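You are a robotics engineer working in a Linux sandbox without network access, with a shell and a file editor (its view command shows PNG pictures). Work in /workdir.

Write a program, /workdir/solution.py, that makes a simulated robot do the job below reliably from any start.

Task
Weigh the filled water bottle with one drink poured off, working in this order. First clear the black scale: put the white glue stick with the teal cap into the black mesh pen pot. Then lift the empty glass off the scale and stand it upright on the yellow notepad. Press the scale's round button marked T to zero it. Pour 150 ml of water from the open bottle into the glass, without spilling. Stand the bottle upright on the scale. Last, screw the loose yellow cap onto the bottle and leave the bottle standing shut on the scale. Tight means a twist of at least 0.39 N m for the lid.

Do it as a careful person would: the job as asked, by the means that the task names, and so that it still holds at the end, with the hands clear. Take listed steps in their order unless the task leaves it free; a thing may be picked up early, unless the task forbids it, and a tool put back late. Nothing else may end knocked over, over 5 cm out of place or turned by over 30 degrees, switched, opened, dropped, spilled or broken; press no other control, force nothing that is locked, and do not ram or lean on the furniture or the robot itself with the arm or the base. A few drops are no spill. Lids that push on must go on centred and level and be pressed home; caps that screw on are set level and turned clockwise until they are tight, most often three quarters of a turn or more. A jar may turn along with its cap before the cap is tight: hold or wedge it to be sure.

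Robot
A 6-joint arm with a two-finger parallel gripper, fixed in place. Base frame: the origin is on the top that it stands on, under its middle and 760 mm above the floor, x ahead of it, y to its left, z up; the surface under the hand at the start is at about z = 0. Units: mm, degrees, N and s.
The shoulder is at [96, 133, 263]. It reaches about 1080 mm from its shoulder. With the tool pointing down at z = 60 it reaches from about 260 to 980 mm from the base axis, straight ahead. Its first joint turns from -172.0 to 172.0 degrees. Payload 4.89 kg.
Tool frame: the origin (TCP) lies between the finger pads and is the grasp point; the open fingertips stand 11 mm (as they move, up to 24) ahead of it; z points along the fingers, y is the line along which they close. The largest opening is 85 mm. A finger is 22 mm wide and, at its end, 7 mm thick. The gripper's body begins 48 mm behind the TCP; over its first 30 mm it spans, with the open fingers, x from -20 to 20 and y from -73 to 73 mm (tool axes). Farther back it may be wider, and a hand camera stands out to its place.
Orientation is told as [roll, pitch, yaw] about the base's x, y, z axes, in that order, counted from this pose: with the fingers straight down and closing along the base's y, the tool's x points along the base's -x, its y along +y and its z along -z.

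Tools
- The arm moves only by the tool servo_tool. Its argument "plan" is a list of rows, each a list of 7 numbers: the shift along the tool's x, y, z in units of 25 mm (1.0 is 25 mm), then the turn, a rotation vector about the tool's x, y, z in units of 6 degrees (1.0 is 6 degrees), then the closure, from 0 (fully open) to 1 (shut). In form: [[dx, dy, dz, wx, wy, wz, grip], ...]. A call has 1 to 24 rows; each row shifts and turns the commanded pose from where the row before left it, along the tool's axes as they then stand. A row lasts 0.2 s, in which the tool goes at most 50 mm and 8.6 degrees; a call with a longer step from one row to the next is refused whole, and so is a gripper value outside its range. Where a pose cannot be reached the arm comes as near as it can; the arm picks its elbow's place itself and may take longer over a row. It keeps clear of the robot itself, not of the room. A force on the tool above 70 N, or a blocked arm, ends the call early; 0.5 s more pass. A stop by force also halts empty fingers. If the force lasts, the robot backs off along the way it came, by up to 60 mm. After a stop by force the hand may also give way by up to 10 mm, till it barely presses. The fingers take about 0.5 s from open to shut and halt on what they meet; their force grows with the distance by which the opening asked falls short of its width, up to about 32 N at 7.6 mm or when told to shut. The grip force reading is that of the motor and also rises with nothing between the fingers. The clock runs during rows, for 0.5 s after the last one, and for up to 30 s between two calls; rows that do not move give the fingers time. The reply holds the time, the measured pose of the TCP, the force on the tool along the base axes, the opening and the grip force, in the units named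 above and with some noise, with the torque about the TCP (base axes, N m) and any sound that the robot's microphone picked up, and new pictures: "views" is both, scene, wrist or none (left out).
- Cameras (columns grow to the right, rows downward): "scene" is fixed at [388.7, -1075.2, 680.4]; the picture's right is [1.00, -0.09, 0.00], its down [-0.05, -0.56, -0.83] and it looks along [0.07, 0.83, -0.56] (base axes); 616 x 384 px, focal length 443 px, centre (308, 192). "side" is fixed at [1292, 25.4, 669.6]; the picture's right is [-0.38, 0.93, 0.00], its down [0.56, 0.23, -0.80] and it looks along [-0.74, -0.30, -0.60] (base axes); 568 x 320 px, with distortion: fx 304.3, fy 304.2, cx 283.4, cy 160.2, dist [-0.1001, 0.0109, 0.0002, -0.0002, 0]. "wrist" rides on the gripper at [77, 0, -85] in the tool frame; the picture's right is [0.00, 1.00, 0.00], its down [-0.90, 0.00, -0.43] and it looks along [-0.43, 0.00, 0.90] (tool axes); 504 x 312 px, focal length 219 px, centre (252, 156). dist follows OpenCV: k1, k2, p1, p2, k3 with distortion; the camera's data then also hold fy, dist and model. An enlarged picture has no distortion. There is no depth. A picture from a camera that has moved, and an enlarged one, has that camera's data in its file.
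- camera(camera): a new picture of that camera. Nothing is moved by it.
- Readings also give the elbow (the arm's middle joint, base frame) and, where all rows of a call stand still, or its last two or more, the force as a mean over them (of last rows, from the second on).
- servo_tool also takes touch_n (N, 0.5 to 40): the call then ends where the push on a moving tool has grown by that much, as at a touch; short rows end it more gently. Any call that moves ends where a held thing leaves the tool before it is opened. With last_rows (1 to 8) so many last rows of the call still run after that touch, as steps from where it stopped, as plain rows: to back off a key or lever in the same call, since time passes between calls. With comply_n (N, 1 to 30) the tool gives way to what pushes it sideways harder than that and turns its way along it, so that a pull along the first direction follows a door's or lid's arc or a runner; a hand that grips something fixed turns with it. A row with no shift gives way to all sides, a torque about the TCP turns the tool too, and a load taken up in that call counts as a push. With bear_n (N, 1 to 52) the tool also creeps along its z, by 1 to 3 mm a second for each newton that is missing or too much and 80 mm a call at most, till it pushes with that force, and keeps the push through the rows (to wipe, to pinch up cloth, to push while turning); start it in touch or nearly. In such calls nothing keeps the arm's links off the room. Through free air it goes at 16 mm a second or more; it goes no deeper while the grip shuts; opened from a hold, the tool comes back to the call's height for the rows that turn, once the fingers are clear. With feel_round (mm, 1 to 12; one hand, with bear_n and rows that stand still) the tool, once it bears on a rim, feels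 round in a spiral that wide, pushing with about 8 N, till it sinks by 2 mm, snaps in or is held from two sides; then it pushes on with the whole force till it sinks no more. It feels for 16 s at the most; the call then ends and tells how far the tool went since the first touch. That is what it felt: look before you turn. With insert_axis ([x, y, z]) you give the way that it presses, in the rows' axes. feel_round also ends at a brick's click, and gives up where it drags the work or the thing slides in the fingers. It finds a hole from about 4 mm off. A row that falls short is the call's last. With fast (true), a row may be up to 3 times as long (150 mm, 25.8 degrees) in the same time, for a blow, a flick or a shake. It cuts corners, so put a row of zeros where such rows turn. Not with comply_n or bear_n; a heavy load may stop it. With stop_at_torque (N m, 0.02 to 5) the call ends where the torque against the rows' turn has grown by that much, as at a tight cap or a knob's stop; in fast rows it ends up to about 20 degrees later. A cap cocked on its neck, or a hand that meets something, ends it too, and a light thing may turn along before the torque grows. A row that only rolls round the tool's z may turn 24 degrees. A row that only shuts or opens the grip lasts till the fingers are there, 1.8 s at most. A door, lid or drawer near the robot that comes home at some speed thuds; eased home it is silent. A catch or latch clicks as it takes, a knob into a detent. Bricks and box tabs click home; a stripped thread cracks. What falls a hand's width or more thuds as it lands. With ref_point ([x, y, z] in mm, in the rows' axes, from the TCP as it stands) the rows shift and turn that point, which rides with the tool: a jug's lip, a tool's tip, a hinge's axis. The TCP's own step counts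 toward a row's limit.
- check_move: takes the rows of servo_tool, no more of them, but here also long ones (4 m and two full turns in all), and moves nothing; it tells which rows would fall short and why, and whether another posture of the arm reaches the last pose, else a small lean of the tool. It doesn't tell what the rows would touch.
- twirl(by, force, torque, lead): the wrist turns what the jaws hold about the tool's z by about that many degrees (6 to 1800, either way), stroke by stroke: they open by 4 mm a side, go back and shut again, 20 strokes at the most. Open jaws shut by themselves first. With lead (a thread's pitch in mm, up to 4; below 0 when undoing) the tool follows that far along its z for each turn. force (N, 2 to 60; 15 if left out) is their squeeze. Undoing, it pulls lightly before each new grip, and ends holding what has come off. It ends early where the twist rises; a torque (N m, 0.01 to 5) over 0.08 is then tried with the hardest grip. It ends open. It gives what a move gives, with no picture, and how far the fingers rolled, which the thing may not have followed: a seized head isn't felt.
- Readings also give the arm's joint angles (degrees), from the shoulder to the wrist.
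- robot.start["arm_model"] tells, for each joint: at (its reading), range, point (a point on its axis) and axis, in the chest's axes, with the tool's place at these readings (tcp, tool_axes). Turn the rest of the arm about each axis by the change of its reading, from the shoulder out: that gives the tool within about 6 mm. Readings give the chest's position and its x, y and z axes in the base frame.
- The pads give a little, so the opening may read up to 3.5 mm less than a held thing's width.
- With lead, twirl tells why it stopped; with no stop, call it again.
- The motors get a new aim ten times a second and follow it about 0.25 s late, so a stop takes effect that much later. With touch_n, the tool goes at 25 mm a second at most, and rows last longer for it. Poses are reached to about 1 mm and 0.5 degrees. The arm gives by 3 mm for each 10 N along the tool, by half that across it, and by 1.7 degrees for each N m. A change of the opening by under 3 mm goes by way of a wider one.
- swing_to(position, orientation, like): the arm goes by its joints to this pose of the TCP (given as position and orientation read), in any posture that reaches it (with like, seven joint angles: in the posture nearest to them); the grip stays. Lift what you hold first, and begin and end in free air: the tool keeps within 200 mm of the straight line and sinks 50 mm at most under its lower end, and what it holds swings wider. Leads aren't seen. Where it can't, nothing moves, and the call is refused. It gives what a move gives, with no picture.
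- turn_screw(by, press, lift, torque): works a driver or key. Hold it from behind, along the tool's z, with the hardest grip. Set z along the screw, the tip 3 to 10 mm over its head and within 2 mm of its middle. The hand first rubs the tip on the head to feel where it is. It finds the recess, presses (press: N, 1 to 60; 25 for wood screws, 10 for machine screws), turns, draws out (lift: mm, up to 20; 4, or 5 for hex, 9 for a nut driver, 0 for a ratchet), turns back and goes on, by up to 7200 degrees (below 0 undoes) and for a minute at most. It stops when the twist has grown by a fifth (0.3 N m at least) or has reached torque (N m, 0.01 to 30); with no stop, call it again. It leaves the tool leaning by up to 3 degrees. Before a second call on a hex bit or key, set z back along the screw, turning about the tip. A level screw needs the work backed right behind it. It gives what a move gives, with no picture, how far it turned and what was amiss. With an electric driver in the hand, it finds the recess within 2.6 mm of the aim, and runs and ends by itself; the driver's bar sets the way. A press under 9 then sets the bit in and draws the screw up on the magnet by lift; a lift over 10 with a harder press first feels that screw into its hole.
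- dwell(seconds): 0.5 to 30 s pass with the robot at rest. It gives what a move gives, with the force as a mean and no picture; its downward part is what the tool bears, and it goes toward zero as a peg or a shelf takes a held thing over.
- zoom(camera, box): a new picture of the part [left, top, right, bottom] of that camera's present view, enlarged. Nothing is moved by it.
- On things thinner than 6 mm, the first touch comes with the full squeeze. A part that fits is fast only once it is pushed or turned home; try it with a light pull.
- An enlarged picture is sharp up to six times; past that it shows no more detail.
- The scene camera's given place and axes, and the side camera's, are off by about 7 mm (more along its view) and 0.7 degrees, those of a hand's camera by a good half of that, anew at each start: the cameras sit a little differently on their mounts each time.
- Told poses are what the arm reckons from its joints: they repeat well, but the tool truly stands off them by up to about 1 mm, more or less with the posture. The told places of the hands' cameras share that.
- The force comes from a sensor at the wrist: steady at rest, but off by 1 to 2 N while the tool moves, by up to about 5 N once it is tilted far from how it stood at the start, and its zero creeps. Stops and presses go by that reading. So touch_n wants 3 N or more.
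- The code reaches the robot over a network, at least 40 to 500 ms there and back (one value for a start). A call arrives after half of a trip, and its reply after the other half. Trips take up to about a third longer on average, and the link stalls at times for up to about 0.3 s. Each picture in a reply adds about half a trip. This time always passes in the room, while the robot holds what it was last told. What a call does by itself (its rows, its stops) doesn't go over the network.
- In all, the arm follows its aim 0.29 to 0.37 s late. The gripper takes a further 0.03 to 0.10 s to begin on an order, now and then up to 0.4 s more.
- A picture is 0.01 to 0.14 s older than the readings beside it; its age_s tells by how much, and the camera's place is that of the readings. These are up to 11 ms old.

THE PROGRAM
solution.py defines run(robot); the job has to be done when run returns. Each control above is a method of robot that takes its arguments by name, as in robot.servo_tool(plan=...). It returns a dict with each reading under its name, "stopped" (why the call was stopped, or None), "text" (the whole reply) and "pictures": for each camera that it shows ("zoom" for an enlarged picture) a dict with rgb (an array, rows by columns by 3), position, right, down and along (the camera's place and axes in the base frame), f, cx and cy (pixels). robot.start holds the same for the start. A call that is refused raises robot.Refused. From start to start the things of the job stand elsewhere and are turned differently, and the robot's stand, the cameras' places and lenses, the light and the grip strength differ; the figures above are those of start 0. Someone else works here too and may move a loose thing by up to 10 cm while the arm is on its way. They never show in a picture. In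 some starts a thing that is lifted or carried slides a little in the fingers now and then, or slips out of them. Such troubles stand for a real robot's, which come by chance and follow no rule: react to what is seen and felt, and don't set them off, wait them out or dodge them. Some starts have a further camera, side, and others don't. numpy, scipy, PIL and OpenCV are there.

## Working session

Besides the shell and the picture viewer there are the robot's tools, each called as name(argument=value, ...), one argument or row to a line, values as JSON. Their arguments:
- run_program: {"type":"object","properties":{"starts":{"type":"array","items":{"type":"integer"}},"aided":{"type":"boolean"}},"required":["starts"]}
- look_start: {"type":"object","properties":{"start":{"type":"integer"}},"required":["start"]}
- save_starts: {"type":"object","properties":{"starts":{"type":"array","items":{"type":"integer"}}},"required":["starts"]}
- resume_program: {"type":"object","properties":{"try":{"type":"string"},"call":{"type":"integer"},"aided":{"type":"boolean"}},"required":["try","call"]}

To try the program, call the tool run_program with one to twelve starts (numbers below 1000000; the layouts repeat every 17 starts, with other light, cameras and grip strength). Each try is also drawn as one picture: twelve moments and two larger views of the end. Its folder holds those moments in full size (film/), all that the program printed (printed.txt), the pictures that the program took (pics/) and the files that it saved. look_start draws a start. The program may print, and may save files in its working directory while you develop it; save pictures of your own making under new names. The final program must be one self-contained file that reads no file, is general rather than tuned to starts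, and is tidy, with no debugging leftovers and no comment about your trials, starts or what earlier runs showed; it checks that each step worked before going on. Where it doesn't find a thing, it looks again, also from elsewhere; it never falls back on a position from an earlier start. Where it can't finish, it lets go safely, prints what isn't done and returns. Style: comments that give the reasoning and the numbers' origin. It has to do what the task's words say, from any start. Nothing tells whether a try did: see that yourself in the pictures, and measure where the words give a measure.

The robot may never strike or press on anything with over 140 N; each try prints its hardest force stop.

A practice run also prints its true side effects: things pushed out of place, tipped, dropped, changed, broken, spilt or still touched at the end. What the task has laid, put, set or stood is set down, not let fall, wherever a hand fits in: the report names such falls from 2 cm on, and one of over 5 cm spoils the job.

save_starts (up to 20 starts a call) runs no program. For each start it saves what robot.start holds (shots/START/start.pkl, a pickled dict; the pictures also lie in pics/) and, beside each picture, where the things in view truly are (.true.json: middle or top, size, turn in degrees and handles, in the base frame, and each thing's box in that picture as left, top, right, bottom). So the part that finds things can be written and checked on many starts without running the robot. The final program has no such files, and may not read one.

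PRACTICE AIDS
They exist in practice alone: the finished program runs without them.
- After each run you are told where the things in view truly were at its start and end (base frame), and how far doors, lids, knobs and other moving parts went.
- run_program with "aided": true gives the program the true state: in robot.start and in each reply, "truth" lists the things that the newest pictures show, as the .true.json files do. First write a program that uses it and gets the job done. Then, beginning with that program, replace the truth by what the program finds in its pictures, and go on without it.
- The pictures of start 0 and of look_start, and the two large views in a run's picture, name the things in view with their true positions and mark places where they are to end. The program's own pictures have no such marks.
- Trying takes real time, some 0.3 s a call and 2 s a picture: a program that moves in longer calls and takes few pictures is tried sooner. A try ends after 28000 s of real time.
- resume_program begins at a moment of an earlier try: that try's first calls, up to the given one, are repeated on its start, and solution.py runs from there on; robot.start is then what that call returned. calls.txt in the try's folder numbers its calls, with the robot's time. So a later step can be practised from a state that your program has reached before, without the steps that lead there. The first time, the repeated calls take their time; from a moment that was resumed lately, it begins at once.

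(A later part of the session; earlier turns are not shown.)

```bash
cd /workdir/dev; cat src/30_arm.py src/40_views.py src/42_shapes.py src/44_stereo.py
```

```text
# --------------------------------------------------------------------------
# Moving the arm
# --------------------------------------------------------------------------

class Dropped(Trouble):
    """The thing in the fingers has left them."""


class Arm:
    """The robot's controls in terms of poses and paths in the base frame."""

    def __init__(self, robot):
        self.robot = robot
        self.reading = robot.start
        self.grip = max(0.0, 1 - self.width / 85.0)  # the closure last asked for
        self.holding = False

    @property
    def pose(self):
        spin = Rotation.from_euler("xyz", self.reading["orientation"], degrees=True)
        return np.array(self.reading["position"], float), spin.as_matrix() @ FINGERS_DOWN

    @property
    def joints(self):
        return np.delete(self.reading["joint angles"], 2)  # the third entry is a dummy

    @property
    def flipped(self):
        return self.joints[4] < 0

    @property
    def width(self):
        return self.reading["width"]

    def call(self, control, **arguments):
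        try:
            self.reading = {**self.reading, **getattr(self.robot, control)(**arguments)}
        except self.robot.Refused as reason:
            raise Trouble(f"the robot refused {control}: {reason}") from None
        stopped = self.reading["stopped"]
        if self.holding and (self.width < 8 or "held thing left" in (stopped or "")):
            self.holding = False
            raise Dropped("what was held has left the fingers")
        return stopped

    def rows(self, poses):
        """servo_tool rows that lead from the present pose through the given ones."""
        plan, (position, axes) = [], self.pose
        for next_position, next_axes in zip(*poses):
            spin = Rotation.from_matrix(axes.T @ next_axes).as_rotvec(degrees=True)
            plan.append([*(axes.T @ (next_position - position) / 25), *(spin / 6), self.grip])
            position, axes = next_position, next_axes
        return np.array(plan).tolist()

    def follow(self, path, speed=200.0, spin=36.0, **options):
        """Run along a path at up to `speed` mm/s and `spin` degrees/s; returns why it stopped.

        Each call eases in and out, so that carried things do not swing or slosh.
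        """
        positions, axes = path
        turns = Rotation.from_matrix(axes[:-1].transpose(0, 2, 1) @ axes[1:]).as_rotvec()
        cost = np.maximum(np.linalg.norm(np.diff(positions, axis=0), axis=1) / speed,
                          np.degrees(np.linalg.norm(turns, axis=1)) / spin) / 0.2 + 1e-6
        rows_needed = np.concatenate([[0], np.cumsum(cost)])
        calls = math.ceil(rows_needed[-1] / 20)
        length = rows_needed[-1] / calls
        count = math.ceil(length) + 3
        pace = np.minimum(np.minimum(np.arange(count), np.arange(count)[::-1]) + 1, 4)
        for part in range(calls):
            marks = (part + np.cumsum(pace) / pace.sum()) * length
            where = np.interp(marks, rows_needed, np.arange(len(positions)))
            index = np.minimum(where.astype(int), len(turns) - 1)
            share = (where - index)[:, None]
            stopped = self.call("servo_tool", plan=self.rows((
                positions[index] + share * (positions[index + 1] - positions[index]),
                axes[index] @ Rotation.from_rotvec(share * turns[index]).as_matrix())), **options)
            if stopped:
                return stopped
        return None

    def move(self, pose, **options):
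        return self.follow(straight(self.pose, pose), **options)

    def set_opening(self, opening):
        self.grip = float(np.clip(1 - opening / 85.5, 0, 1))
        self.call("servo_tool", plan=[[0, 0, 0, 0, 0, 0, self.grip]])
        return self.width

    def force(self, seconds=0.5):
        self.call("dwell", seconds=seconds)
        return np.array(self.reading["mean force"])

    def nudge(self, shift=(0, 0, 0), roll=0.0, rest=0):
        """Shift and roll the commanded pose, which under load is not the measured one."""
        row = [*(self.pose[1].T @ shift / 50), 0, 0, roll / 12, self.grip]
        return self.call("servo_tool", plan=[row] * 2 + [[0] * 6 + [self.grip]] * rest)

    def swing(self, pose, joints):
        angles = Rotation.from_matrix(pose[1] @ FINGERS_DOWN).as_euler("xyz", degrees=True)
        return self.call("swing_to", position=pose[0].tolist(), orientation=angles.tolist(),
                         like=np.insert(joints, 2, 0.0).tolist())


# --------------------------------------------------------------------------
# Pictures. All come from the wrist camera, which can be brought close to things.
# --------------------------------------------------------------------------

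def log_colours(rgb):
    """Lightness, yellowness and greenness as logarithms, so that shade shifts only the first.

    Greenness is counted from the line between wood and grey, along which glare moves a colour.
    """
    red, green, blue = np.log(rgb + 8).transpose(2, 0, 1)
    yellow = (red + green) / 2 - blue
    return np.dstack([(red + green + blue) / 3, yellow, green - red + 0.36 * yellow])


# Colours as boxes (lowest, highest) of log_colours, counted from the desk's wood, which takes out
# the light's strength and cast. Plain grey then lies at a yellowness of -0.7.
COLOURS = {"black": ((-9, -9, -9), (-0.5, -0.35, 0.15)),
           "teal": ((-9, -9, 0.25), (9, -0.75, 9)),
           "pale yellow": ((-0.15, -0.5, 0.06), (9, -0.05, 0.26)),
           "yellow": ((-9, 0.0, 0.08), (9, 9, 9))}
COLOUR_SOFTNESS = np.array([0.3, 0.2, 0.06])
FAINT_EDGE = 0.025  # an edge's strength that the cameras' grain and the wood's figure also reach


def blurred(image, pixels):
    return cv2.GaussianBlur(image, (0, 0), pixels)


def sample(image, places):
    """The image's values at an array (rows, columns, 2) of pixel places; zero outside it."""
    return cv2.remap(image, places.astype(np.float32), None, cv2.INTER_LINEAR)


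def finger_parts(opening):
    """Corners (tool axes) of the blocks that enclose each finger's pad and the links behind it."""
    tip, half = fingertip(opening), opening / 2
    pad = list(itertools.product((-12, 12), (half - 1, half + 13), (tip + 1, tip - 38)))
    links = [(x, y, z) for x in (-20, 20) for y, z in
             ((half - 3, tip - 40), (half + 18, tip - 36), (half / 2 + 56, tip - 60), (0, -62))]
    return [np.multiply(part, (1, side, 1)) for part in (pad, links) for side in (-1, 1)]


class View:
    """A picture with the pose of the tool that took it, prepared for matching shapes."""

    def __init__(self, picture, tool):
        self.rgb, self.tool = np.asarray(picture["rgb"], np.float32), tool
        self.f, self.middle = picture["f"], np.array([picture["cx"], picture["cy"]]) - 0.5
        self.colours = log_colours(blurred(self.rgb, 0.7))
        self.free = np.ones(self.rgb.shape[:2], np.float32)  # 0 where hand or load hide the room
        self.position = self.axes = self.wood = None
        self.maps = {}

    def mount(self, pose):
        """Place the camera, given its pose in the tool frame."""
        self.position, self.axes = self.tool[0] + self.tool[1] @ pose[0], self.tool[1] @ pose[1]

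    def hide(self, parts):
        """Blank what lies behind blocks that ride on the tool, each given by its corners."""
        for part in parts:
            corners = self.project(self.tool[0] + part @ self.tool[1].T).astype(np.int32)
            cv2.fillConvexPoly(self.free, cv2.convexHull(corners), 0.0)

    def project(self, points):
        """Pixel places of points; those behind the camera land far outside the picture."""
        local = (points - self.position) @ self.axes
        depth = local[..., 2:]
        places = self.middle + self.f * local[..., :2] / np.maximum(depth, 5)
        return np.where(depth > 5, places, -9000)

    def edges(self, blur):
        """Per pixel the edge's direction as a doubled angle, of length near 1 where it is clear.

        Doubling makes dark-to-light edges, light-to-dark edges and thin lines all count alike.
        The strength levels off, so that a faint rim weighs nearly as much as a bright glint.
        """
        if blur not in self.maps:
            smooth = blurred(self.colours * np.float32([1, 0.8, 1.2]), 0.6 * blur)
            down, right = np.gradient(smooth * blur, axis=(0, 1))
            cos, sin, energy = [blurred(part.sum(axis=2), 0.7 * blur) for part in (
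                right ** 2 - down ** 2, 2 * right * down, right ** 2 + down ** 2)]
            scale = self.free / (0.5 * energy + blurred(energy, 2.5 * blur) + FAINT_EDGE ** 2)
            self.maps[blur] = np.dstack([cos * scale, sin * scale, self.free])
        return self.maps[blur]

    def likeness(self, colour):
        """Per pixel, from 0 to 1, how well it fits one of COLOURS."""
        if colour not in self.maps:
            low, high = COLOURS[colour]
            inside = np.minimum(self.colours - self.wood - low, high - (self.colours - self.wood))
            fits = np.clip(0.5 + inside / COLOUR_SOFTNESS, 0, 1).min(axis=2)
            self.maps[colour] = np.dstack([fits * self.free, self.free]).astype(np.float32)
        return self.maps[colour]


# --------------------------------------------------------------------------
# Finding things by laying their known shapes over the pictures
# --------------------------------------------------------------------------

# A mark is a point on a thing, in polar form about its upright axis:
# (height, radius, angle, swing, flare, its edge's direction outward, round and up, weight).
# On a round thing angles count from the camera's side, and `swing` adds that share of the angle
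# at which the outline lies. This angle depends on `flare`, the wall's widening per mm of height.

def ring(height, radius, weight=1.0, count=20):
    return [(height, radius, 2 * math.pi * i / count, 0, 0, 0, 1, 0, weight / count)
            for i in range(count)]


def near_arc(height, radius, weight=1.0, count=10):
    return [(height, radius, 0, swing, 0, 0, 1, 0, weight / count)
            for swing in np.linspace(-0.9, 0.9, count)]


def walls(low, high, weight=1.0, count=6):
    """Both outlines between two (height, radius) levels."""
    flare = (high[1] - low[1]) / (high[0] - low[0])
    return [(height, radius, 0, swing, flare, flare, 0, 1, weight / 2 / count)
            for height, radius in np.linspace(low, high, count) for swing in (-1, 1)]


def line(start, end, weight=1.0, count=8):
    dx, dy, dz = np.subtract(end, start) / math.dist(start, end)
    return [(z, math.hypot(x, y), a, 0, 0, dx * math.cos(a) + dy * math.sin(a),
             dy * math.cos(a) - dx * math.sin(a), dz, weight / count)
            for x, y, z in np.linspace(start, end, count) for a in [math.atan2(y, x)]]


def frame(middle, size, height, corner, weight=1.0, count=8):
    """The sides of a level rectangle, less `corner` mm at each end."""
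    (x, y), (a, b), marks = middle, np.divide(size, 2), []
    for s in (-1, 1):
        marks += line((x - a + corner, y + s * b, height), (x + a - corner, y + s * b, height),
                      weight / 4, count)
        marks += line((x + s * a, y - b + corner, height), (x + s * a, y + b - corner, height),
                      weight / 4, count)
    return marks


def spots(points, weight=1.0):
    """Marks for a colour; with a negative weight, the colour should be absent there."""
    return [(z, math.hypot(x, y), math.atan2(y, x), 0, 0, 0, 0, 0, weight / len(points))
            for x, y, z in points]


def circle(height, radius, angles=range(0, 360, 45)):
    return [radius * heading(angle) + height * UP for angle in angles]


def grid(xs, ys, height):
    return [(x, y, height) for x in xs for y in ys]


class Shape:
    """The edges and coloured spots by which a thing is known.

    `grain` is the size in mm of the finest detail that matters: pictures are blurred to it.
    `enough` is the least fit that is believed, about two thirds of a clear sighting's.
    `focus` is the (height, half width) to be enlarged. A shape that is not round has `turns`,
    the bearings worth trying.
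    """

    def __init__(self, edges, colours=None, grain=1.0, enough=0.0, focus=None, turns=None):
        self.edges = np.array(edges, float)
        self.colours = {name: np.array(marks, float) for name, marks in (colours or {}).items()}
        self.grain, self.enough, self.focus, self.turns = grain, enough, focus, turns

    def place(self, marks, view, feet, axes):
        """Points and directions of the marks for an array of poses, and their weights."""
        height, radius, angle, swing, flare, outward, around, up, weight = marks.T
        angle, weight = np.tile(angle, (len(feet), 1)), np.tile(weight, (len(feet), 1))
        if self.turns is None:
            x, y, z = np.einsum("ni,nij->jn", view.position - feet, axes)[:, :, None]
            share = (radius + flare * (z - height)) / (np.hypot(x, y) + 1e-6)
            outline = np.arccos(np.clip(share, -1, 1))
            angle += np.arctan2(y, x) + swing * outline
            weight *= np.where(swing == 0, 1, np.minimum(outline, 1))  # from above no wall shows
        cos, sin, into_base = np.cos(angle), np.sin(angle), axes.transpose(0, 2, 1)
        points = np.dstack([radius * cos, radius * sin, height + 0 * cos])
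        ways = np.dstack([outward * cos - around * sin, outward * sin + around * cos, up + 0 * cos])
        return feet[:, None] + points @ into_base, ways @ into_base, weight

    def edge_fit(self, views, feet, axes, grain):
        """For each pose, near 1 if the pictures have edges all along the shape's, 0 by chance."""
        total, seen = 0, 0.25 * self.edges[:, -1].sum()  # little in view is little evidence
        for view in views:
            points, ways, weight = self.place(self.edges, view, feet, axes)
            places = view.project(points)
            du, dv = np.moveaxis(view.project(points + 0.1 * ways) - places, -1, 0)
            pixels = grain * view.f / np.linalg.norm(np.nan_to_num(points[0, 0]) - view.position)
            found = sample(view.edges(min(max(round(pixels), 1), 5)), places)
            along = found[..., 0] * (dv ** 2 - du ** 2) - found[..., 1] * 2 * du * dv
            total += (weight * along / (du ** 2 + dv ** 2 + 1e-12)).sum(axis=1)
            seen += (weight * found[..., 2]).sum(axis=1)
        return total / seen

    def colour_fit(self, views, feet, axes):
        """For each pose, up to 1 if the colours are where they belong and nowhere else."""
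        total, seen = np.zeros(len(feet)), 0.25
        for view, (colour, marks) in itertools.product(views, self.colours.items()):
            points, _, weight = self.place(marks, view, feet, axes)
            found = sample(view.likeness(colour), view.project(points))
            total += (weight * found[..., 0]).sum(axis=1)
            seen += (np.maximum(weight, 0) * found[..., 1]).sum(axis=1)
        return total / seen

    def best_pose(self, views, poses, ranges, steps):
        """The best Sighting among poses(points), for points of a lattice over `ranges`.

        Colours sift the lattice first, since they are cheap and change slowly. The few best
        places are then climbed, with the pictures blurred less and less.
        """
        def fit(points, grain):
            feet, axes = poses(points)
            return np.nan_to_num(self.edge_fit(views, feet, axes, grain)
                                 + 0.5 * self.colour_fit(views, feet, axes))

        def in_parts(function, points):
            return np.concatenate([function(points[i:i + 4000])
                                   for i in range(0, len(points), 4000)])

        steps, peaks = np.array(steps, float), []
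        points = np.stack(np.meshgrid(*[np.arange(low, high + 1e-3, step or 1) for (low, high), step
                                        in zip(ranges, steps)]), axis=-1).reshape(-1, len(steps))
        if self.colours and len(points) > 2000:
            sifted = in_parts(lambda p: self.colour_fit(views, *poses(p)), points)
            points = points[np.argsort(-sifted)[:2000]]
        fits = in_parts(lambda p: fit(p, steps[0] / 1.5), points)
        for _ in range(4):
            start = points[np.argmax(fits)]
            fits[(np.abs(points - start) <= 3 * steps).all(axis=1)] = -9
            near, _ = climb(lambda p: fit(p, 2 * self.grain), start, steps / 2, 2)
            peaks.append(climb(lambda p: fit(p, self.grain), near, steps / 4, 5))
        point, best = max(peaks, key=lambda peak: peak[1])
        feet, axes = poses(point[None])
        return Sighting(feet[0], axes[0], best / self.enough)


Sighting = namedtuple("Sighting", "foot axes belief")  # believed from a belief of 1 on


def climb(fit, start, steps, rounds):
    """Maximise fit(array of points) over a shrinking lattice round the best point so far."""
    lattice = np.array(list(itertools.product(*[(0, -s, s) if s else (0,) for s in steps])))
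    for size in np.repeat(0.6 ** np.arange(rounds), 2):
        points = start + size * lattice
        fits = fit(points)
        start = points[np.argmax(fits)]
    return start, fits.max()


SHAPES = {
    "scale": Shape(
        frame((0, 0), SCALE_SIZE, SCALE_HEIGHT, 20)
        + frame(DISPLAY, DISPLAY_SIZE, SCALE_HEIGHT, 3, 0.5, 4),
        {"black": spots(grid((-70, 70), (-45, 20, 80), SCALE_HEIGHT))
         + spots(grid((-100, 100), (-70, 70), 0) + grid((-50, 50), (-125, 125), 0), -1)
         + spots(grid((-25, 25), (-94, -78), SCALE_HEIGHT), -0.3)},
        grain=2.0, enough=0.8, focus=(SCALE_HEIGHT, 150), turns=360),
    "pad": Shape(
        frame((0, 0), PAD_SIZE, PAD_HEIGHT, 4),
        {"pale yellow": spots(grid((-43, 43), (-54, 0, 54), PAD_HEIGHT))
         + spots(grid((-63, 63), (-40, 40), 0) + grid((-30, 30), (-75, 75), 0), -1)},
        grain=1.6, enough=0.65, focus=(PAD_HEIGHT, 100), turns=180),
    "pot": Shape(
        ring(POT_HEIGHT - 2, POT_RADIUS, 1, 24) + ring(POT_FLOOR, POT_RADIUS, 0.6)
        + walls((10, POT_RADIUS), (90, POT_RADIUS), 0.4),
        {"black": spots(circle(POT_FLOOR, 27))},
        grain=1.6, enough=0.65, focus=(55, 80)),
    "bottle": Shape(
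        near_arc(COLLAR_HEIGHT - 1.9, COLLAR_RADIUS, 0.5) + near_arc(COLLAR_HEIGHT + 1.9, 15.2, 0.5)
        + ring(BOTTLE_HEIGHT - 0.5, 12.2, 0.5) + walls((12, 31.7), (128, 31.7), 0.8, 8)
        + walls((146, 27.5), (182, 14.6), 0.5),
        {"yellow": spots(circle(COLLAR_HEIGHT, COLLAR_RADIUS, range(-80, 81, 20)))
         + spots([(0, 0, BOTTLE_HEIGHT), (22, 0, 160), (12, 20, 190), (12, -20, 190)], -1)},
        grain=0.8, enough=0.38, focus=(COLLAR_HEIGHT, 45)),
    "glass": Shape(
        ring(GLASS_HEIGHT, 38.5, 1, 32) + near_arc(2, 35.7, 0.3) + walls((6, 36), (80, 39.3), 0.5),
        grain=1.2, enough=0.33, focus=(60, 75)),
    "stick": Shape(
        ring(94.5, STICK_RADIUS, 0.6, 12) + near_arc(STICK_HEIGHT - STICK_CAP, STICK_RADIUS, 0.3, 6)
        + near_arc(0.5, STICK_RADIUS, 0.3, 6) + walls((5, STICK_RADIUS), (90, STICK_RADIUS)),
        {"teal": spots(grid([11], (-4, 4), 66) + grid([11], (-4, 4), 88) + grid([6], (-4, 4), 95))
         + spots(circle(STICK_HEIGHT, 22, (-100, 100)) + [(12, 0, 15)], -1)},
        grain=0.8, enough=0.62, focus=(55, 65)),
    "cap": Shape(
        ring(11, 15.2) + near_arc(0, CAP_RADIUS, 0.5) + ring(12.5, 10.3, 0.4, 12),
        {"yellow": spots(circle(CAP_HEIGHT, 12) + grid([15], (-5, 5), 6))
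         + spots(circle(5, 26), -1)},
        grain=0.5, enough=0.5, focus=(8, 35)),
}

WATER = Shape(ring(0, 35.3, 1, 32), grain=0.6, enough=0.33)  # its surface in the glass

# The pads of the open fingers, in tool axes: both long edges and both ends of the light side
# that faces the camera, and the tip and far edge of the gripping face.
FINGERS = Shape([mark for s in (-1, 1) for mark in
                 line((11, 49.4 * s, 6), (11, 49.7 * s, -24))
                 + line((11, 44.1 * s, 6), (11, 44.2 * s, -24))
                 + line((11, 44.8 * s, -25.8), (11, 48.3 * s, -25.8), 0.7)
                 + line((10.4, 43.5 * s, 9.7), (10.4, 48.5 * s, 9.7), 0.4)
                 + line((6, 42.4 * s, 10.5), (-6, 42.4 * s, 10.5), 0.7)
                 + line((-11, 43.1 * s, 5), (-11, 43.0 * s, -22))],
                grain=0.5, enough=0.45, turns=0)


# --------------------------------------------------------------------------
# Obstacles, by stereo from pictures taken side by side
# --------------------------------------------------------------------------

def surface_points(view, others):
    """Points on whatever `view` shows, found by sweeping a plane from 170 mm to infinity.

    A pixel counts where all the other views agree with it at one depth and at no other.
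    """
    def lens(v):
        return np.array([[v.f, 0, v.middle[0]], [0, v.f, v.middle[1]], [0, 0, 1]])

    def mean(image):
        return blurred(image, 2.2)

    baseline = max(np.linalg.norm(other.position - view.position) for other in others)
    nearness = np.arange(1 / 170, -1e-4, -0.7 / (view.f * baseline))  # 1 / depth, 0.7 px apart
    rays, own = np.linalg.inv(lens(view)), blurred(view.colours[..., 0], 0.6)
    own_mean = mean(own)
    own_spread = mean(own * own) - own_mean ** 2 + 0.008 ** 2  # the last term is the grain's
    match = np.ones((len(nearness), *own.shape), np.float32)
    for other in others:
        image = np.dstack([blurred(other.colours[..., 0], 0.6), other.free])
        spin, shift = other.axes.T @ view.axes, other.axes.T @ (view.position - other.position)
        for layer, near in zip(match, nearness):
            grey, free = cv2.split(cv2.warpPerspective(
                image, lens(other) @ (spin + np.outer(shift, near * UP)) @ rays, own.shape[::-1],
                flags=cv2.INTER_LINEAR | cv2.WARP_INVERSE_MAP))
            grey_mean = mean(grey)
            alike = (2 * (mean(grey * own) - grey_mean * own_mean)
                     / (own_spread + mean(grey * grey) - grey_mean ** 2))
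            np.minimum(layer, np.where(mean(free) > 0.98, alike, 0), out=layer)
    best, top = match.argmax(axis=0), match.max(axis=0)
    for offset in range(-5, 6):
        np.put_along_axis(match, np.clip(best + offset, 0, len(match) - 1)[None], -1, axis=0)
    down, across = np.gradient(own)
    sure = ((top > 0.6) & (top - match.max(axis=0) > 0.15) & (mean(view.free) > 0.98)
            & (mean(across ** 2) > 0.2 * mean(down ** 2))  # an edge along the baseline has no depth
            & (nearness[best] > 1 / 1100))                 # farther than the arm reaches
    layers = np.where(sure, best, -99).astype(np.int16)
    cv2.filterSpeckles(layers, -99, 40, 1)  # chance matches come in specks; real edges are long
    rows, columns = np.nonzero(layers >= 0)
    local = np.c_[columns, rows, np.ones(len(rows))] @ rays.T / nearness[best[rows, columns], None]
    return view.position + local @ view.axes.T


def clutter_points(rows, room):
    """Points on what stands on the desk besides the job's things, from rows of views."""
    clouds = []
    for left, middle, right in [row[i:i + 3] for row in rows for i in range(len(row) - 2)]:
        points = surface_points(middle, (left, right))
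        # The scale's gloss and what stands on it throw false points all round it.
        by_scale = np.linalg.norm(points - room.on_scale((0, 0), 30), axis=1) < 165
        points = points[(points[:, 2] > 35) & ~by_scale & (room.gaps(points, 0, ()) > 35)]
        cells, counts = np.unique(np.round(points / 10), axis=0, return_counts=True)
        clouds.append(10 * cells[counts >= 2])
    # Other false points do not come back in a second sweep.
    kept = np.vstack([cloud[cKDTree(np.vstack(clouds[:i] + clouds[i + 1:])).query(cloud)[0] < 25]
                      for i, cloud in enumerate(clouds)])
    # Tall things were seen from afar and in part only, so they are made 20 mm wider.
    tall = kept[kept[:, 2] > 150]
    return np.vstack([kept] + [tall + 20 * heading(angle) for angle in range(0, 360, 60)])
```

```bash
cd /workdir/dev; cat src/46_eye.py src/50_porter.py src/60_job.py
```

```text
# --------------------------------------------------------------------------
# Looking
# --------------------------------------------------------------------------

class Lost(Trouble):
    """A thing is not to be seen where it was, nor near there."""


def row_of_views(first, last, count, azimuth, lean=0):
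    """Tool poses side by side, given by the camera's (x, y), with the hand above all things."""
    axes = tool_axes(azimuth, lean)
    return [(at_height(place, 510) - axes @ [77, 0, -85], axes)
            for place in np.linspace(first, last, count)]


# The desk's free strip lies to the robot's right. It is seen from both sides, since a tall thing
# hides a small one. Two more rows look outward, for tall things such as a lamp.
OUTWARD_ROWS = [row_of_views((525, -164), (565, -276), 3, 20, 50),
                row_of_views((602, -351), (700, -420), 3, 55, 50)]
DESK_ROWS = [row_of_views((740, -420), (290, -420), 7, 90),
             row_of_views((390, -200), (720, -170), 4, -90)]
OTHER_ROWS = [row_of_views((670, -150), (600, -430), 3, 0),
              row_of_views((160, -500), (440, -120), 4, -20)]
DESK = ((50, 1150), (-560, 200))  # the part of it that the arm could reach, as x and y ranges
LANDMARKS = ("scale", "pad", "pot")  # large and plain enough to be found with a tilted camera
NUDGE = 115.0  # things may be moved by up to 100 mm while the arm is on its way


class Eye:
    """Takes pictures and keeps the room up to date from them."""

    def __init__(self, arm, room):
        self.arm, self.room, self.wood = arm, room, None
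        told, (position, axes) = arm.reading["pictures"]["wrist"], arm.pose
        camera = np.transpose([told["right"], told["down"], told["along"]])
        self.mount = (axes.T @ (told["position"] - position),
                      Rotation.from_matrix(axes.T @ camera).as_matrix())

    # ---- pictures ----

    def shoot(self, box=None):
        if box is None:
            self.arm.call("camera", camera="wrist")
        else:
            self.arm.call("zoom", camera="wrist", box=box)
        return View(self.arm.reading["pictures"]["wrist" if box is None else "zoom"], self.arm.pose)

    def prepared(self, view, load=()):
        view.wood = self.wood
        view.mount(self.mount)
        view.hide(finger_parts(self.arm.width))
        if len(load):
            view.hide([np.vstack([ball[:3] + 0.8 * ball[3] * CUBE for ball in load])])
        return view

    def enlarged(self, view, point, half, load=()):
        """Views for a close look: the given one, and if it gains anything an enlargement."""
        size = np.array(view.free.shape[::-1])
        reach = size / size[1] * max(half * view.f / np.linalg.norm(point - view.position), 30)
        if reach[1] > 0.4 * size[1]:
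            return [view]
        middle = np.clip(view.project(point), reach + 1, size - reach - 1)
        return [view, self.prepared(self.shoot([*map(float, middle - reach),
                                                *map(float, middle + reach)]), load)]

    # ---- the camera's true seat ----

    def calibrate(self, views):
        """Find the wood's colour, and the camera's place from where it sees the open fingers.

        The told place is off by several mm, but the glass leaves the fingers 3 mm a side.
        In the mean of several views the fingers stay sharp and the room melts away.
        """
        colours = np.vstack([view.colours[:150:2, ::2].reshape(-1, 3) for view in views])
        self.wood = np.median(colours[colours[:, 1] > np.percentile(colours[:, 1], 90) - 0.2], 0)
        mean = View({"rgb": np.mean([view.rgb for view in views], axis=0), "f": views[0].f,
                     "cx": views[0].middle[0] + 0.5, "cy": views[0].middle[1] + 0.5},
                    (np.zeros(3), np.eye(3)))
        mean.mount(self.mount)

        def poses(points):  # a shift in the camera's axes, and a roll about its line of sight
            roll = np.outer(points[:, 3], mean.axes[:, 2])
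            return points[:, :3] @ mean.axes.T, Rotation.from_rotvec(roll, degrees=True).as_matrix()

        seen = FINGERS.best_pose([mean], poses, ((-14, 14), (-14, 14), (-20, 20), (0, 0)),
                                 (1.5, 1.5, 2, 0.8))
        if seen.belief >= 1:
            self.mount = seen.axes.T @ (self.mount[0] - seen.foot), seen.axes.T @ self.mount[1]

    def level(self, one_side, other_side):
        """Take out the camera's tilt, which shifts things opposite ways in opposite views."""
        for _ in range(3):
            pairs = [[self.find(name, views, self.room.feet[name], 9)
                      for views in (one_side, other_side)]
                     for name in LANDMARKS if name in self.room.feet]
            misses = [a.foot - b.foot for a, b in pairs if min(a.belief, b.belief) > 0.8]
            if not misses:
                return
            view = one_side[0]
            right, down, _ = view.axes.T @ np.median(misses, axis=0) / 2 / view.tool[0][2]
            # Turning about the TCP leaves the fingers where they were seen.
            spin = Rotation.from_rotvec(self.mount[1] @ [down, -right, 0]).as_matrix()
            self.mount = spin @ self.mount[0], spin @ self.mount[1]
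            for view in one_side + other_side:
                view.mount(self.mount)

    # ---- finding things ----

    def find(self, name, views, around=None, reach=NUDGE):
        """The best Sighting of a standing thing near a place, or anywhere on the desk."""
        def poses(points):
            return (np.c_[points[:, :2], self.room.ground(name, points[:, :2])],
                    Rotation.from_euler("z", points[:, 2], degrees=True).as_matrix())

        shape = SHAPES[name]
        ranges = DESK if around is None else [(c - reach, c + reach) for c in around[:2]]
        if shape.turns is None:
            return shape.best_pose(views, poses, (*ranges, (0, 0)), (3, 3, 0))
        # From close by the scale's ends look alike, so a known bearing is only refined.
        known = self.room.turns.get(name)
        bearings = (0, shape.turns) if known is None else (known - 70, known + 70)
        return shape.best_pose(views, poses, (*ranges, bearings), (6 * shape.grain,) * 2 + (10,))

    def note(self, name, seen):
        self.room.feet[name] = seen.foot
        self.room.turns[name] = bearing(seen.axes[:, 0])

    def find_all(self, views, names):
        """Look for each thing where it is expected, then everywhere; returns those not found."""
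        missing = []
        for name in names:
            expected = self.room.feet.get(name)
            if expected is None and name in ("stick", "glass"):
                expected = self.room.feet.get("scale")
            seen = self.find(name, views, expected, 150)
            if seen.belief < 1 and expected is not None:
                seen = self.find(name, views)
            if seen.belief < 1:
                missing.append(name)
            else:
                self.note(name, seen)
        return missing

    def check(self, name, load=()):
        """Look closely at one thing from where the hand is, and note it; returns the views."""
        wide, before = self.prepared(self.shoot(), load), self.room.feet[name]
        height, half = SHAPES[name].focus
        # A faint thing may lose to a look-alike in the wide picture, so its old place is tried too.
        for reach in (NUDGE, 9):
            guess = self.find(name, [wide], before, reach)
            views = self.enlarged(wide, guess.foot + height * guess.axes[:, 2], half, load)
            seen = self.find(name, views, guess.foot, 6)
            if seen.belief >= 1:
                self.note(name, seen)
                return views
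        raise Lost(f"the {name} is not where it was")

    def teal_in_pot(self):
        """Whether the stick's cap shows in the pot's mouth, however the stick leans there."""
        view = self.prepared(self.shoot())
        inside = [point for height in (65, 85) for radius in (0, 14, 28)
                  for point in circle(height, radius)]
        found = sample(view.likeness("teal"), view.project(self.room.feet["pot"] + [inside]))
        return found[..., 0].sum() > 2

    def water_in_glass(self, load):
        """Millilitres in the glass, from the height of the water's edge; 0 if none shows."""
        views, foot = self.check("glass", load), self.room.feet["glass"]
        seen = WATER.best_pose(
            views, lambda points: (foot + points * UP, np.tile(np.eye(3), (len(points), 1, 1))),
            [(GLASS_FLOOR + 12, GLASS_HEIGHT - 20)], [1.0])
        return (seen.foot[2] - foot[2] - GLASS_FLOOR) * GLASS_BORE if seen.belief >= 1 else 0.0

    def bottle_in_hand(self, hold):
        """The hold as it is now: the bottle may have slid down or swung between the pads.

        Its yellow collar is right before the camera, so the band's width tells its distance.
        Glare may wash out one end, so the wider half counts; the fingers keep it centred.
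        """
        view = self.prepared(self.shoot())
        tcp, axes = view.tool
        yellow = cv2.erode(np.uint8(view.likeness("yellow")[..., 0] > 0.5), np.ones((5, 1)))
        yellow = cv2.morphologyEx(yellow, cv2.MORPH_CLOSE, np.ones((1, 41)))  # bridges glints
        left, top, width, height, _ = cv2.connectedComponentsWithStats(yellow)[2][1:].T
        # The band's lower edge, from the mouth; its grazed ends do not look yellow.
        edge = np.array(circle(COLLAR_HEIGHT - 2 - BOTTLE_HEIGHT, 14.9, range(0, 360, 10)))
        depths = np.arange(50, 105, 0.5)
        best = (6.0, hold)  # pixels by which the band's end and lower edge may miss
        for lean in hold.lean + np.arange(-20, 20, 0.5):
            places = view.project(tcp + (edge + depths[:, None, None] * UP)
                                  @ tool_axes(0, lean, True) @ axes.T)
            first, (last, lowest) = places[..., :1].min(axis=1), places.max(axis=1).T[..., None]
            misses = np.hypot(np.maximum(first - left + 0.5, left + width - 0.5 - last),
                              top + height + 1.5 - lowest)
            misses = np.where(width > 0.6 * (last - first), misses, 99).min(axis=1, initial=99)
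            if misses.min() < best[0]:
                best = misses.min(), hold._replace(depth=depths[misses.argmin()], lean=lean)
        return best[1]


# --------------------------------------------------------------------------
# Getting about, taking things up and setting them down
# --------------------------------------------------------------------------

# Joint sets between which the wrist is flipped: high over the desk, with the hand level.
TURN_OVER = {False: np.array([-60.0, -5, 100, 0, 25, 0]),
             True: np.array([-60.0, -5, 100, 0, -25, 0])}
# How far before the grasp the last look is taken: the fingertips are then just clear of the thing.
LAST_LOOK = {"stick": 40.0, "glass": 35.0, "bottle": 55.0, "cap": 35.0}


def short_of_end(path, margin):
    """A path that ends in a straight line, without its last `margin` mm."""
    far = np.linalg.norm(path[0] - path[0][-1], axis=1)
    last = int(np.argmax(far <= margin))
    end = path[0][-1] + (path[0][last - 1] - path[0][-1]) * margin / far[last - 1]
    return chain((path[0][:last], path[1][:last]), ([end], [path[1][-1]]))


class Porter:
    """Moves the hand through the room, looking before each stop and feeling for each touch."""

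    def __init__(self, robot):
        self.arm, self.room = Arm(robot), Room()
        self.eye = Eye(self.arm, self.room)
        self.wanted = list(SHAPES)      # the things that the job has to keep track of
        self.errand = self.hold = None  # what is being carried, and how
        self.visits = []                # the planned stops that are still to come
        self.origin = None              # the visit at which the load was taken up

    @property
    def load(self):
        return self.errand.load(self.hold) if self.arm.holding else ()

    # ---- getting about ----

    def drive(self, path, **options):
        """Go straight to the start of a path and along it."""
        stopped = self.arm.follow(chain(straight(self.arm.pose, pose_of(path, 0)), path), **options)
        if stopped:
            raise Trouble(f"the arm was stopped: {stopped}")

    def travel(self, pose, flipped=False):
        """Go to a pose by a clear route, with or without a load."""
        arm = self.arm
        if flipped != arm.flipped:
            here, there = (arm_frames(TURN_OVER[f]) for f in (arm.flipped, flipped))
            self.travel((here["tcp"][0], here["axes"][0]), arm.flipped)
            arm.swing((there["tcp"][0], there["axes"][0]), TURN_OVER[flipped])
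        hand = (flipped, arm.width, self.load, (self.errand.name,) if arm.holding else ())
        gap, path = best_route(self.room, arm.pose, pose, *hand)
        # From a place that is already tight, any route will do that gets no tighter.
        if path is None or gap < min(0, self.room.clearance(arm.pose, *hand)[0] - 2):
            raise Trouble("there is no clear route for the arm")
        self.drive(path, speed=150 if arm.holding else 220, spin=25 if arm.holding else 38)

    def feel_down(self, pose, beyond=8.0, touch=3.5):
        """Go down to `pose` until something is touched; returns how far above it that was.

        The arm stops a third of a second late, so the last 8 mm are taken slowly.
        """
        arm = self.arm
        for height, speed in ((8, 20), (-beyond, 8)):
            if arm.move(shifted(pose, height * UP), speed=speed, touch_n=touch):
                return arm.pose[0][2] - pose[0][2]
        return -math.inf

    # ---- looking round ----

    def views_along(self, row):
        views = []
        for pose in row:
            self.travel(pose)
            views.append(self.eye.shoot())
        return views

    def look_round(self):
        """Find all wanted things afresh. The first time also learns the camera and the clutter."""
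        eye, room = self.eye, self.room
        self.arm.set_opening(85.5)
        fresh = room.clutter is None
        rows = [self.views_along(row)
                for row in DESK_ROWS[:1] + (OUTWARD_ROWS if fresh else []) + DESK_ROWS[1:]]
        if eye.wood is None:
            eye.calibrate(rows[0])
        rows = [[eye.prepared(view) for view in row] for row in rows]
        if fresh:
            eye.find_all(rows[0] + rows[-1], LANDMARKS)
            eye.level(rows[0], rows[-1])
        missing = eye.find_all(rows[0] + rows[-1], self.wanted)
        if missing:
            views = [eye.prepared(view) for row in OTHER_ROWS for view in self.views_along(row)]
            missing = eye.find_all(views, missing)
        if missing:
            raise Lost(f"not to be found: {', '.join(missing)}")
        if fresh:
            room.clutter = cKDTree(clutter_points(
                [[eye.prepared(view) for view in row] for row in rows], room))

    def moved(self, name):
        """Look at a thing from here and note its place; returns how far that changed."""
        before = self.room.feet[name]
        # The glass in the hand hides little, the other loads all that lies behind them.
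        self.eye.check(name, () if self.errand is GLASS else self.load)
        return apart(before, self.room.feet[name])

    # ---- errands ----

    def aimed(self, stage, key):
        """The visit known by `key`, aimed at where its target was last seen."""
        return next(visit for visit in stage.ways(self.room, self.hold, np.ravel(key)[0])
                    if visit.key == key)

    def arrive(self, stage, look=True):
        """Go to where a stage begins and look at its target; returns the visit to be made."""
        errand, arm = self.errand, self.arm
        for _ in range(4):
            if not self.visits:
                self.hold, self.visits = plan_errand(
                    self.room, errand, [self.hold] if arm.holding else errand.holds,
                    errand.stages[errand.stages.index(stage):], arm.pose if arm.holding else None)
            if not arm.holding:
                arm.set_opening(stage.opening)
            self.travel(pose_of(self.visits[0].inward, 0), self.hold.flipped)
            if not look or self.moved(stage.target) < 12:
                return self.aimed(stage, self.visits.pop(0).key)
            self.visits = []  # it has been moved, so another side may now be the clear one
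        raise Lost(f"the {stage.target} does not stay where it is seen")

    def begin(self, errand):
        self.errand, self.visits = errand, []
        return self.arrive(errand.stages[0])

    def take(self, errand):
        arm, name = self.arm, errand.name
        visit = self.begin(errand)
        self.drive(short_of_end(visit.inward, LAST_LOOK[name]), speed=100)
        if self.moved(name) > 8:
            raise Lost(f"the {name} was moved while the hand came near")
        visit = self.aimed(errand.stages[0], visit.key)
        arm.move(pose_of(short_of_end(visit.inward, LAST_LOOK[name] - 3), -1), speed=25)
        if arm.move(pose_of(visit.inward, -1), speed=25, touch_n=5):
            raise Trouble(f"the fingers met something on their way to the {name}")
        if abs(arm.set_opening(0) - errand.width) > 4:
            raise Trouble(f"the fingers did not close on the {name}")
        arm.holding, self.origin = True, visit
        self.drive(visit.outward, speed=50)

    def let_go(self, opening):
        self.arm.holding = False
        self.arm.set_opening(opening)

    def set_down(self, stage, visit, slack):
        """Lower the load until it rests, let go and leave. It may hang `slack` mm lower by now."""
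        self.drive(short_of_end(visit.inward, slack + 8), speed=80)
        height = self.feel_down(pose_of(visit.inward, -1))
        if not -8 < height < slack:
            self.drive(straight(self.arm.pose, pose_of(short_of_end(visit.inward, slack + 8), -1)))
            raise Trouble(f"the {self.errand.name} did not come to rest on the {stage.target}")
        self.let_go(stage.opening)
        self.drive((visit.outward[0] + max(height, 0) * UP, visit.outward[1]), speed=60)

    def free_hand(self):
        """After trouble: stand any load where it came from, open the fingers and back off."""
        arm = self.arm
        if self.errand is None:
            return
        if arm.holding:
            try:
                self.travel(pose_of(self.origin.outward, -1), arm.flipped)
                self.feel_down(pose_of(self.origin.outward, 0), beyond=25)
            except Dropped:
                pass
        self.let_go(self.errand.stages[0].opening)
        path = straight(arm.pose, backed_off(arm.pose, 90))
        gaps = self.room.clearance(path, arm.flipped, arm.width, (), (self.errand.name,))
        if gaps.min() > min(0, gaps[0] - 2):
            arm.follow(path, speed=60)
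        self.errand = None


# --------------------------------------------------------------------------
# The job
# --------------------------------------------------------------------------

ATTEMPTS = 4
DRY_TILT = 68.0  # no water runs yet
PRESSING = 21.0  # the opening at which both fingertips stand on the cap's top
# The scale's top holds the bottle with 7 N mm for each newton on it, and the arm stops at 70 N.
PRESS, TWIST = 64.0, 0.42  # the twist is the task's 0.39 N m and a margin for the sensor's noise


class Job(Porter):
    """The steps. Each can be begun again after trouble, and checks its own result."""

    def __init__(self, robot):
        super().__init__(robot)
        self.lighter = 0.0  # newtons that the bottle has lost by pouring

    def stow_stick(self):
        self.take(STICK)
        stage = STICK.stages[1]
        self.set_down(stage, self.arrive(stage), 22)
        if not self.eye.teal_in_pot():
            raise Lost("the stick is not to be seen in the pot")
        self.wanted.remove("stick")
        del self.room.feet["stick"]

    def move_glass(self):
        feet = self.room.feet
        if apart(feet["glass"], feet["pad"]) > 15:
            self.take(GLASS)
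            stage = GLASS.stages[1]
            self.set_down(stage, self.arrive(stage), 22)
            feet["glass"] = at_height(feet["pad"], PAD_HEIGHT)
            if self.moved("glass") > 15:
                raise Trouble("the glass does not stand in the middle of the pad")

    def zero_scale(self):
        visit = self.begin(TARE)
        self.drive(short_of_end(visit.inward, 8), speed=100)
        # The button's travel is 2 mm and it clicks at about 3 N; the rest is the arm's give.
        self.arm.move(shifted(pose_of(visit.inward, -1), -7 * UP), speed=8, touch_n=6)
        clicked = "click" in self.arm.reading["text"]
        self.drive(straight(self.arm.pose, pose_of(visit.outward, -1)), speed=80)
        if not clicked:
            raise Trouble("the scale's button did not click")

    def check_hold(self):
        """Allow for the bottle having slid or swung in the fingers."""
        seen = self.eye.bottle_in_hand(self.hold)
        if abs(seen.depth - self.hold.depth) > 5 or abs(seen.lean - self.hold.lean) > 3.5:
            self.hold, self.visits = seen, []

    def pour(self):
        """Tip the bottle to the angle at which just the wanted rest stays in it."""
        arm, stage = self.arm, BOTTLE.stages[1]
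        self.take(BOTTLE)
        self.check_hold()
        key = self.arrive(stage).key
        azimuth, toward = key[0], sum(key)

        def tilt():
            axis = arm.pose[1] @ hold_axes(self.hold, 0).T @ UP
            return math.degrees(math.atan2(axis @ heading(toward), axis[2]))

        def tip(end, spin):
            self.drive(pour_path(self.room.feet["glass"], toward, hold_axes(self.hold, azimuth),
                                 self.hold.depth * UP, tilt_range(max(tilt(), 0), end)),
                       speed=80, spin=spin)

        self.check_hold()
        try:
            tip(DRY_TILT - 5, 20)
            self.check_hold()
            tip(DRY_TILT, 20)
            before = arm.force(1)[2]
            tip(POUR_TILT - 1, 3)
            # The arm misses by up to half a degree, so the last degree is crept up on.
            for _ in range(4):
                arm.force(1)
                if tilt() > POUR_TILT - 0.1:
                    break
                tip(0.3 * tilt() + 0.7 * POUR_TILT, 2)
            arm.force(8)
            tip(DRY_TILT, 20)
            self.lighter += arm.force(1)[2] - before
        finally:
            tip(0, 20)
        self.drive(self.aimed(stage, key).outward, speed=80)
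        if self.eye.water_in_glass(self.load) < 100 and self.lighter < 0.6:
            raise Trouble("the bottle has not become lighter")

    def stand_bottle(self):
        feet, stage = self.room.feet, BOTTLE.stages[2]
        if not self.arm.holding:
            if apart(feet["bottle"], self.room.on_scale(PAN, 0)) < 30:
                return
            self.take(BOTTLE)
            self.visits = []
        key = self.arrive(stage, look=False).key  # the bottle hides the scale from the camera
        self.check_hold()
        self.set_down(stage, self.aimed(stage, key), 22)
        feet["bottle"] = self.room.on_scale(PAN, SCALE_HEIGHT)
        if self.moved("bottle") > 30:
            raise Trouble("the bottle does not stand in the middle of the scale")

    def screw_cap(self):
        """Set the cap on the neck and run it down the thread, bearing on it lightly."""
        arm = self.arm
        self.take(CAP)
        visit = self.arrive(CAP.stages[1])
        seat = pose_of(visit.inward, -1)

        def spin(sense):  # 288 degrees
            for _ in range(3):
                arm.call("servo_tool", plan=[[0, 0, 0, 0, 0, sense, 1]] * 16, bear_n=10)

        self.drive(short_of_end(visit.inward, 20), speed=60)
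        if self.feel_down(seat) > 3:  # on the neck's rim, not over it
            arm.call("servo_tool", plan=[[0, 0, 0, 0, 0, 0, 1]] * 5, bear_n=10, feel_round=4)
        spin(1)
        if not -7 < arm.pose[0][2] - seat[0][2] < 2:  # the thread takes it down by 3 mm
            spin(-1)
            self.drive(straight(arm.pose, pose_of(visit.outward, -1)), speed=60)
            raise Trouble("the cap did not go down over the neck")
        self.let_go(52)
        self.wanted.remove("cap")
        self.room.feet["bottle"][:2] = arm.pose[0][:2]

    def bear_down(self, zero):
        """Press with PRESS and with no push to the side, which would rock the bottle."""
        arm = self.arm
        felt = arm.force() - zero
        for _ in range(12):
            if abs(felt[2] - PRESS) < 1.5 and math.hypot(felt[0], felt[1]) < 1.8:
                break
            # Arm, fingers and bottle together give by about 0.5 mm for each newton.
            arm.nudge(np.clip(0.42 * (felt - PRESS * UP), (-2, -2, -7), (2, 2, 7)), rest=3)
            felt = arm.reading["mean force"] - zero

    def tighten_cap(self):
        """With one hand, only the scale's friction can hold the bottle against the twist.

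        So the fingertips press on the cap's top and turn it, until the twist is there.
        """
        arm = self.arm
        for _ in range(3):
            top = self.room.feet["bottle"] + (CAP_TOP + fingertip(PRESSING)) * UP
            self.drive(through(arm.pose, shifted((top, arm.pose[1]), 12 * UP)), speed=50)
            arm.set_opening(PRESSING)
            axes = tool_axes(bearing(-arm.pose[1][:, 0]) + max(arm.joints[5] - 40, 0), 0)
            arm.move((top + 12 * UP, axes), spin=40)
            zero = arm.force()
            height = self.feel_down((top, axes))
            twists = [0.0, 0.0]
            while height > -2.5 and len(twists) < 20 and min(twists[-2:]) < TWIST:
                self.bear_down(zero)
                arm.nudge(roll=6)
                twists.append(arm.reading["moment"][2])
            self.room.feet["bottle"][:2] = arm.pose[0][:2]
            seated = arm.pose[0][2] - top[2] < 1
            for _ in range(2):  # the first lift mostly takes back the arm's give
                arm.move(shifted(arm.pose, 60 * UP), speed=60)
            if height <= -2.5:
                self.wanted.append("cap")
                raise Lost("the cap is not on the bottle")
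            if seated and min(twists[-2:]) >= TWIST:
                return
        raise Trouble("the cap did not reach its twist")

    def close_bottle(self):
        if "cap" in self.wanted:
            self.screw_cap()
        else:
            self.travel((self.room.feet["bottle"] + 320 * UP, tool_axes(0, 0)))
        self.tighten_cap()

    def attempt(self, step):
        """Do a step; after trouble free the hand, look round and begin it again."""
        for attempt in range(ATTEMPTS):
            try:
                if attempt:
                    self.free_hand()
                if attempt or self.room.clutter is None:
                    self.look_round()
                step()
                return True
            except Trouble as trouble:
                print("Trouble:", trouble)
        return False


def run(robot):
    job = Job(robot)
    steps = [("the glue stick into the pen pot", job.stow_stick),
             ("the glass onto the notepad", job.move_glass),
             ("zeroing the scale", job.zero_scale),
             ("pouring 150 ml", job.pour),
             ("the bottle onto the scale", job.stand_bottle),
             ("screwing the cap tight", job.close_bottle)]
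    while steps and job.attempt(steps[0][1]):
        del steps[0]
    if steps:
        try:
            job.free_hand()
        except Trouble as trouble:
            print("Trouble:", trouble)
        print("Not done:", "; ".join(words for words, _ in steps))
    else:
        print("All done.")
```

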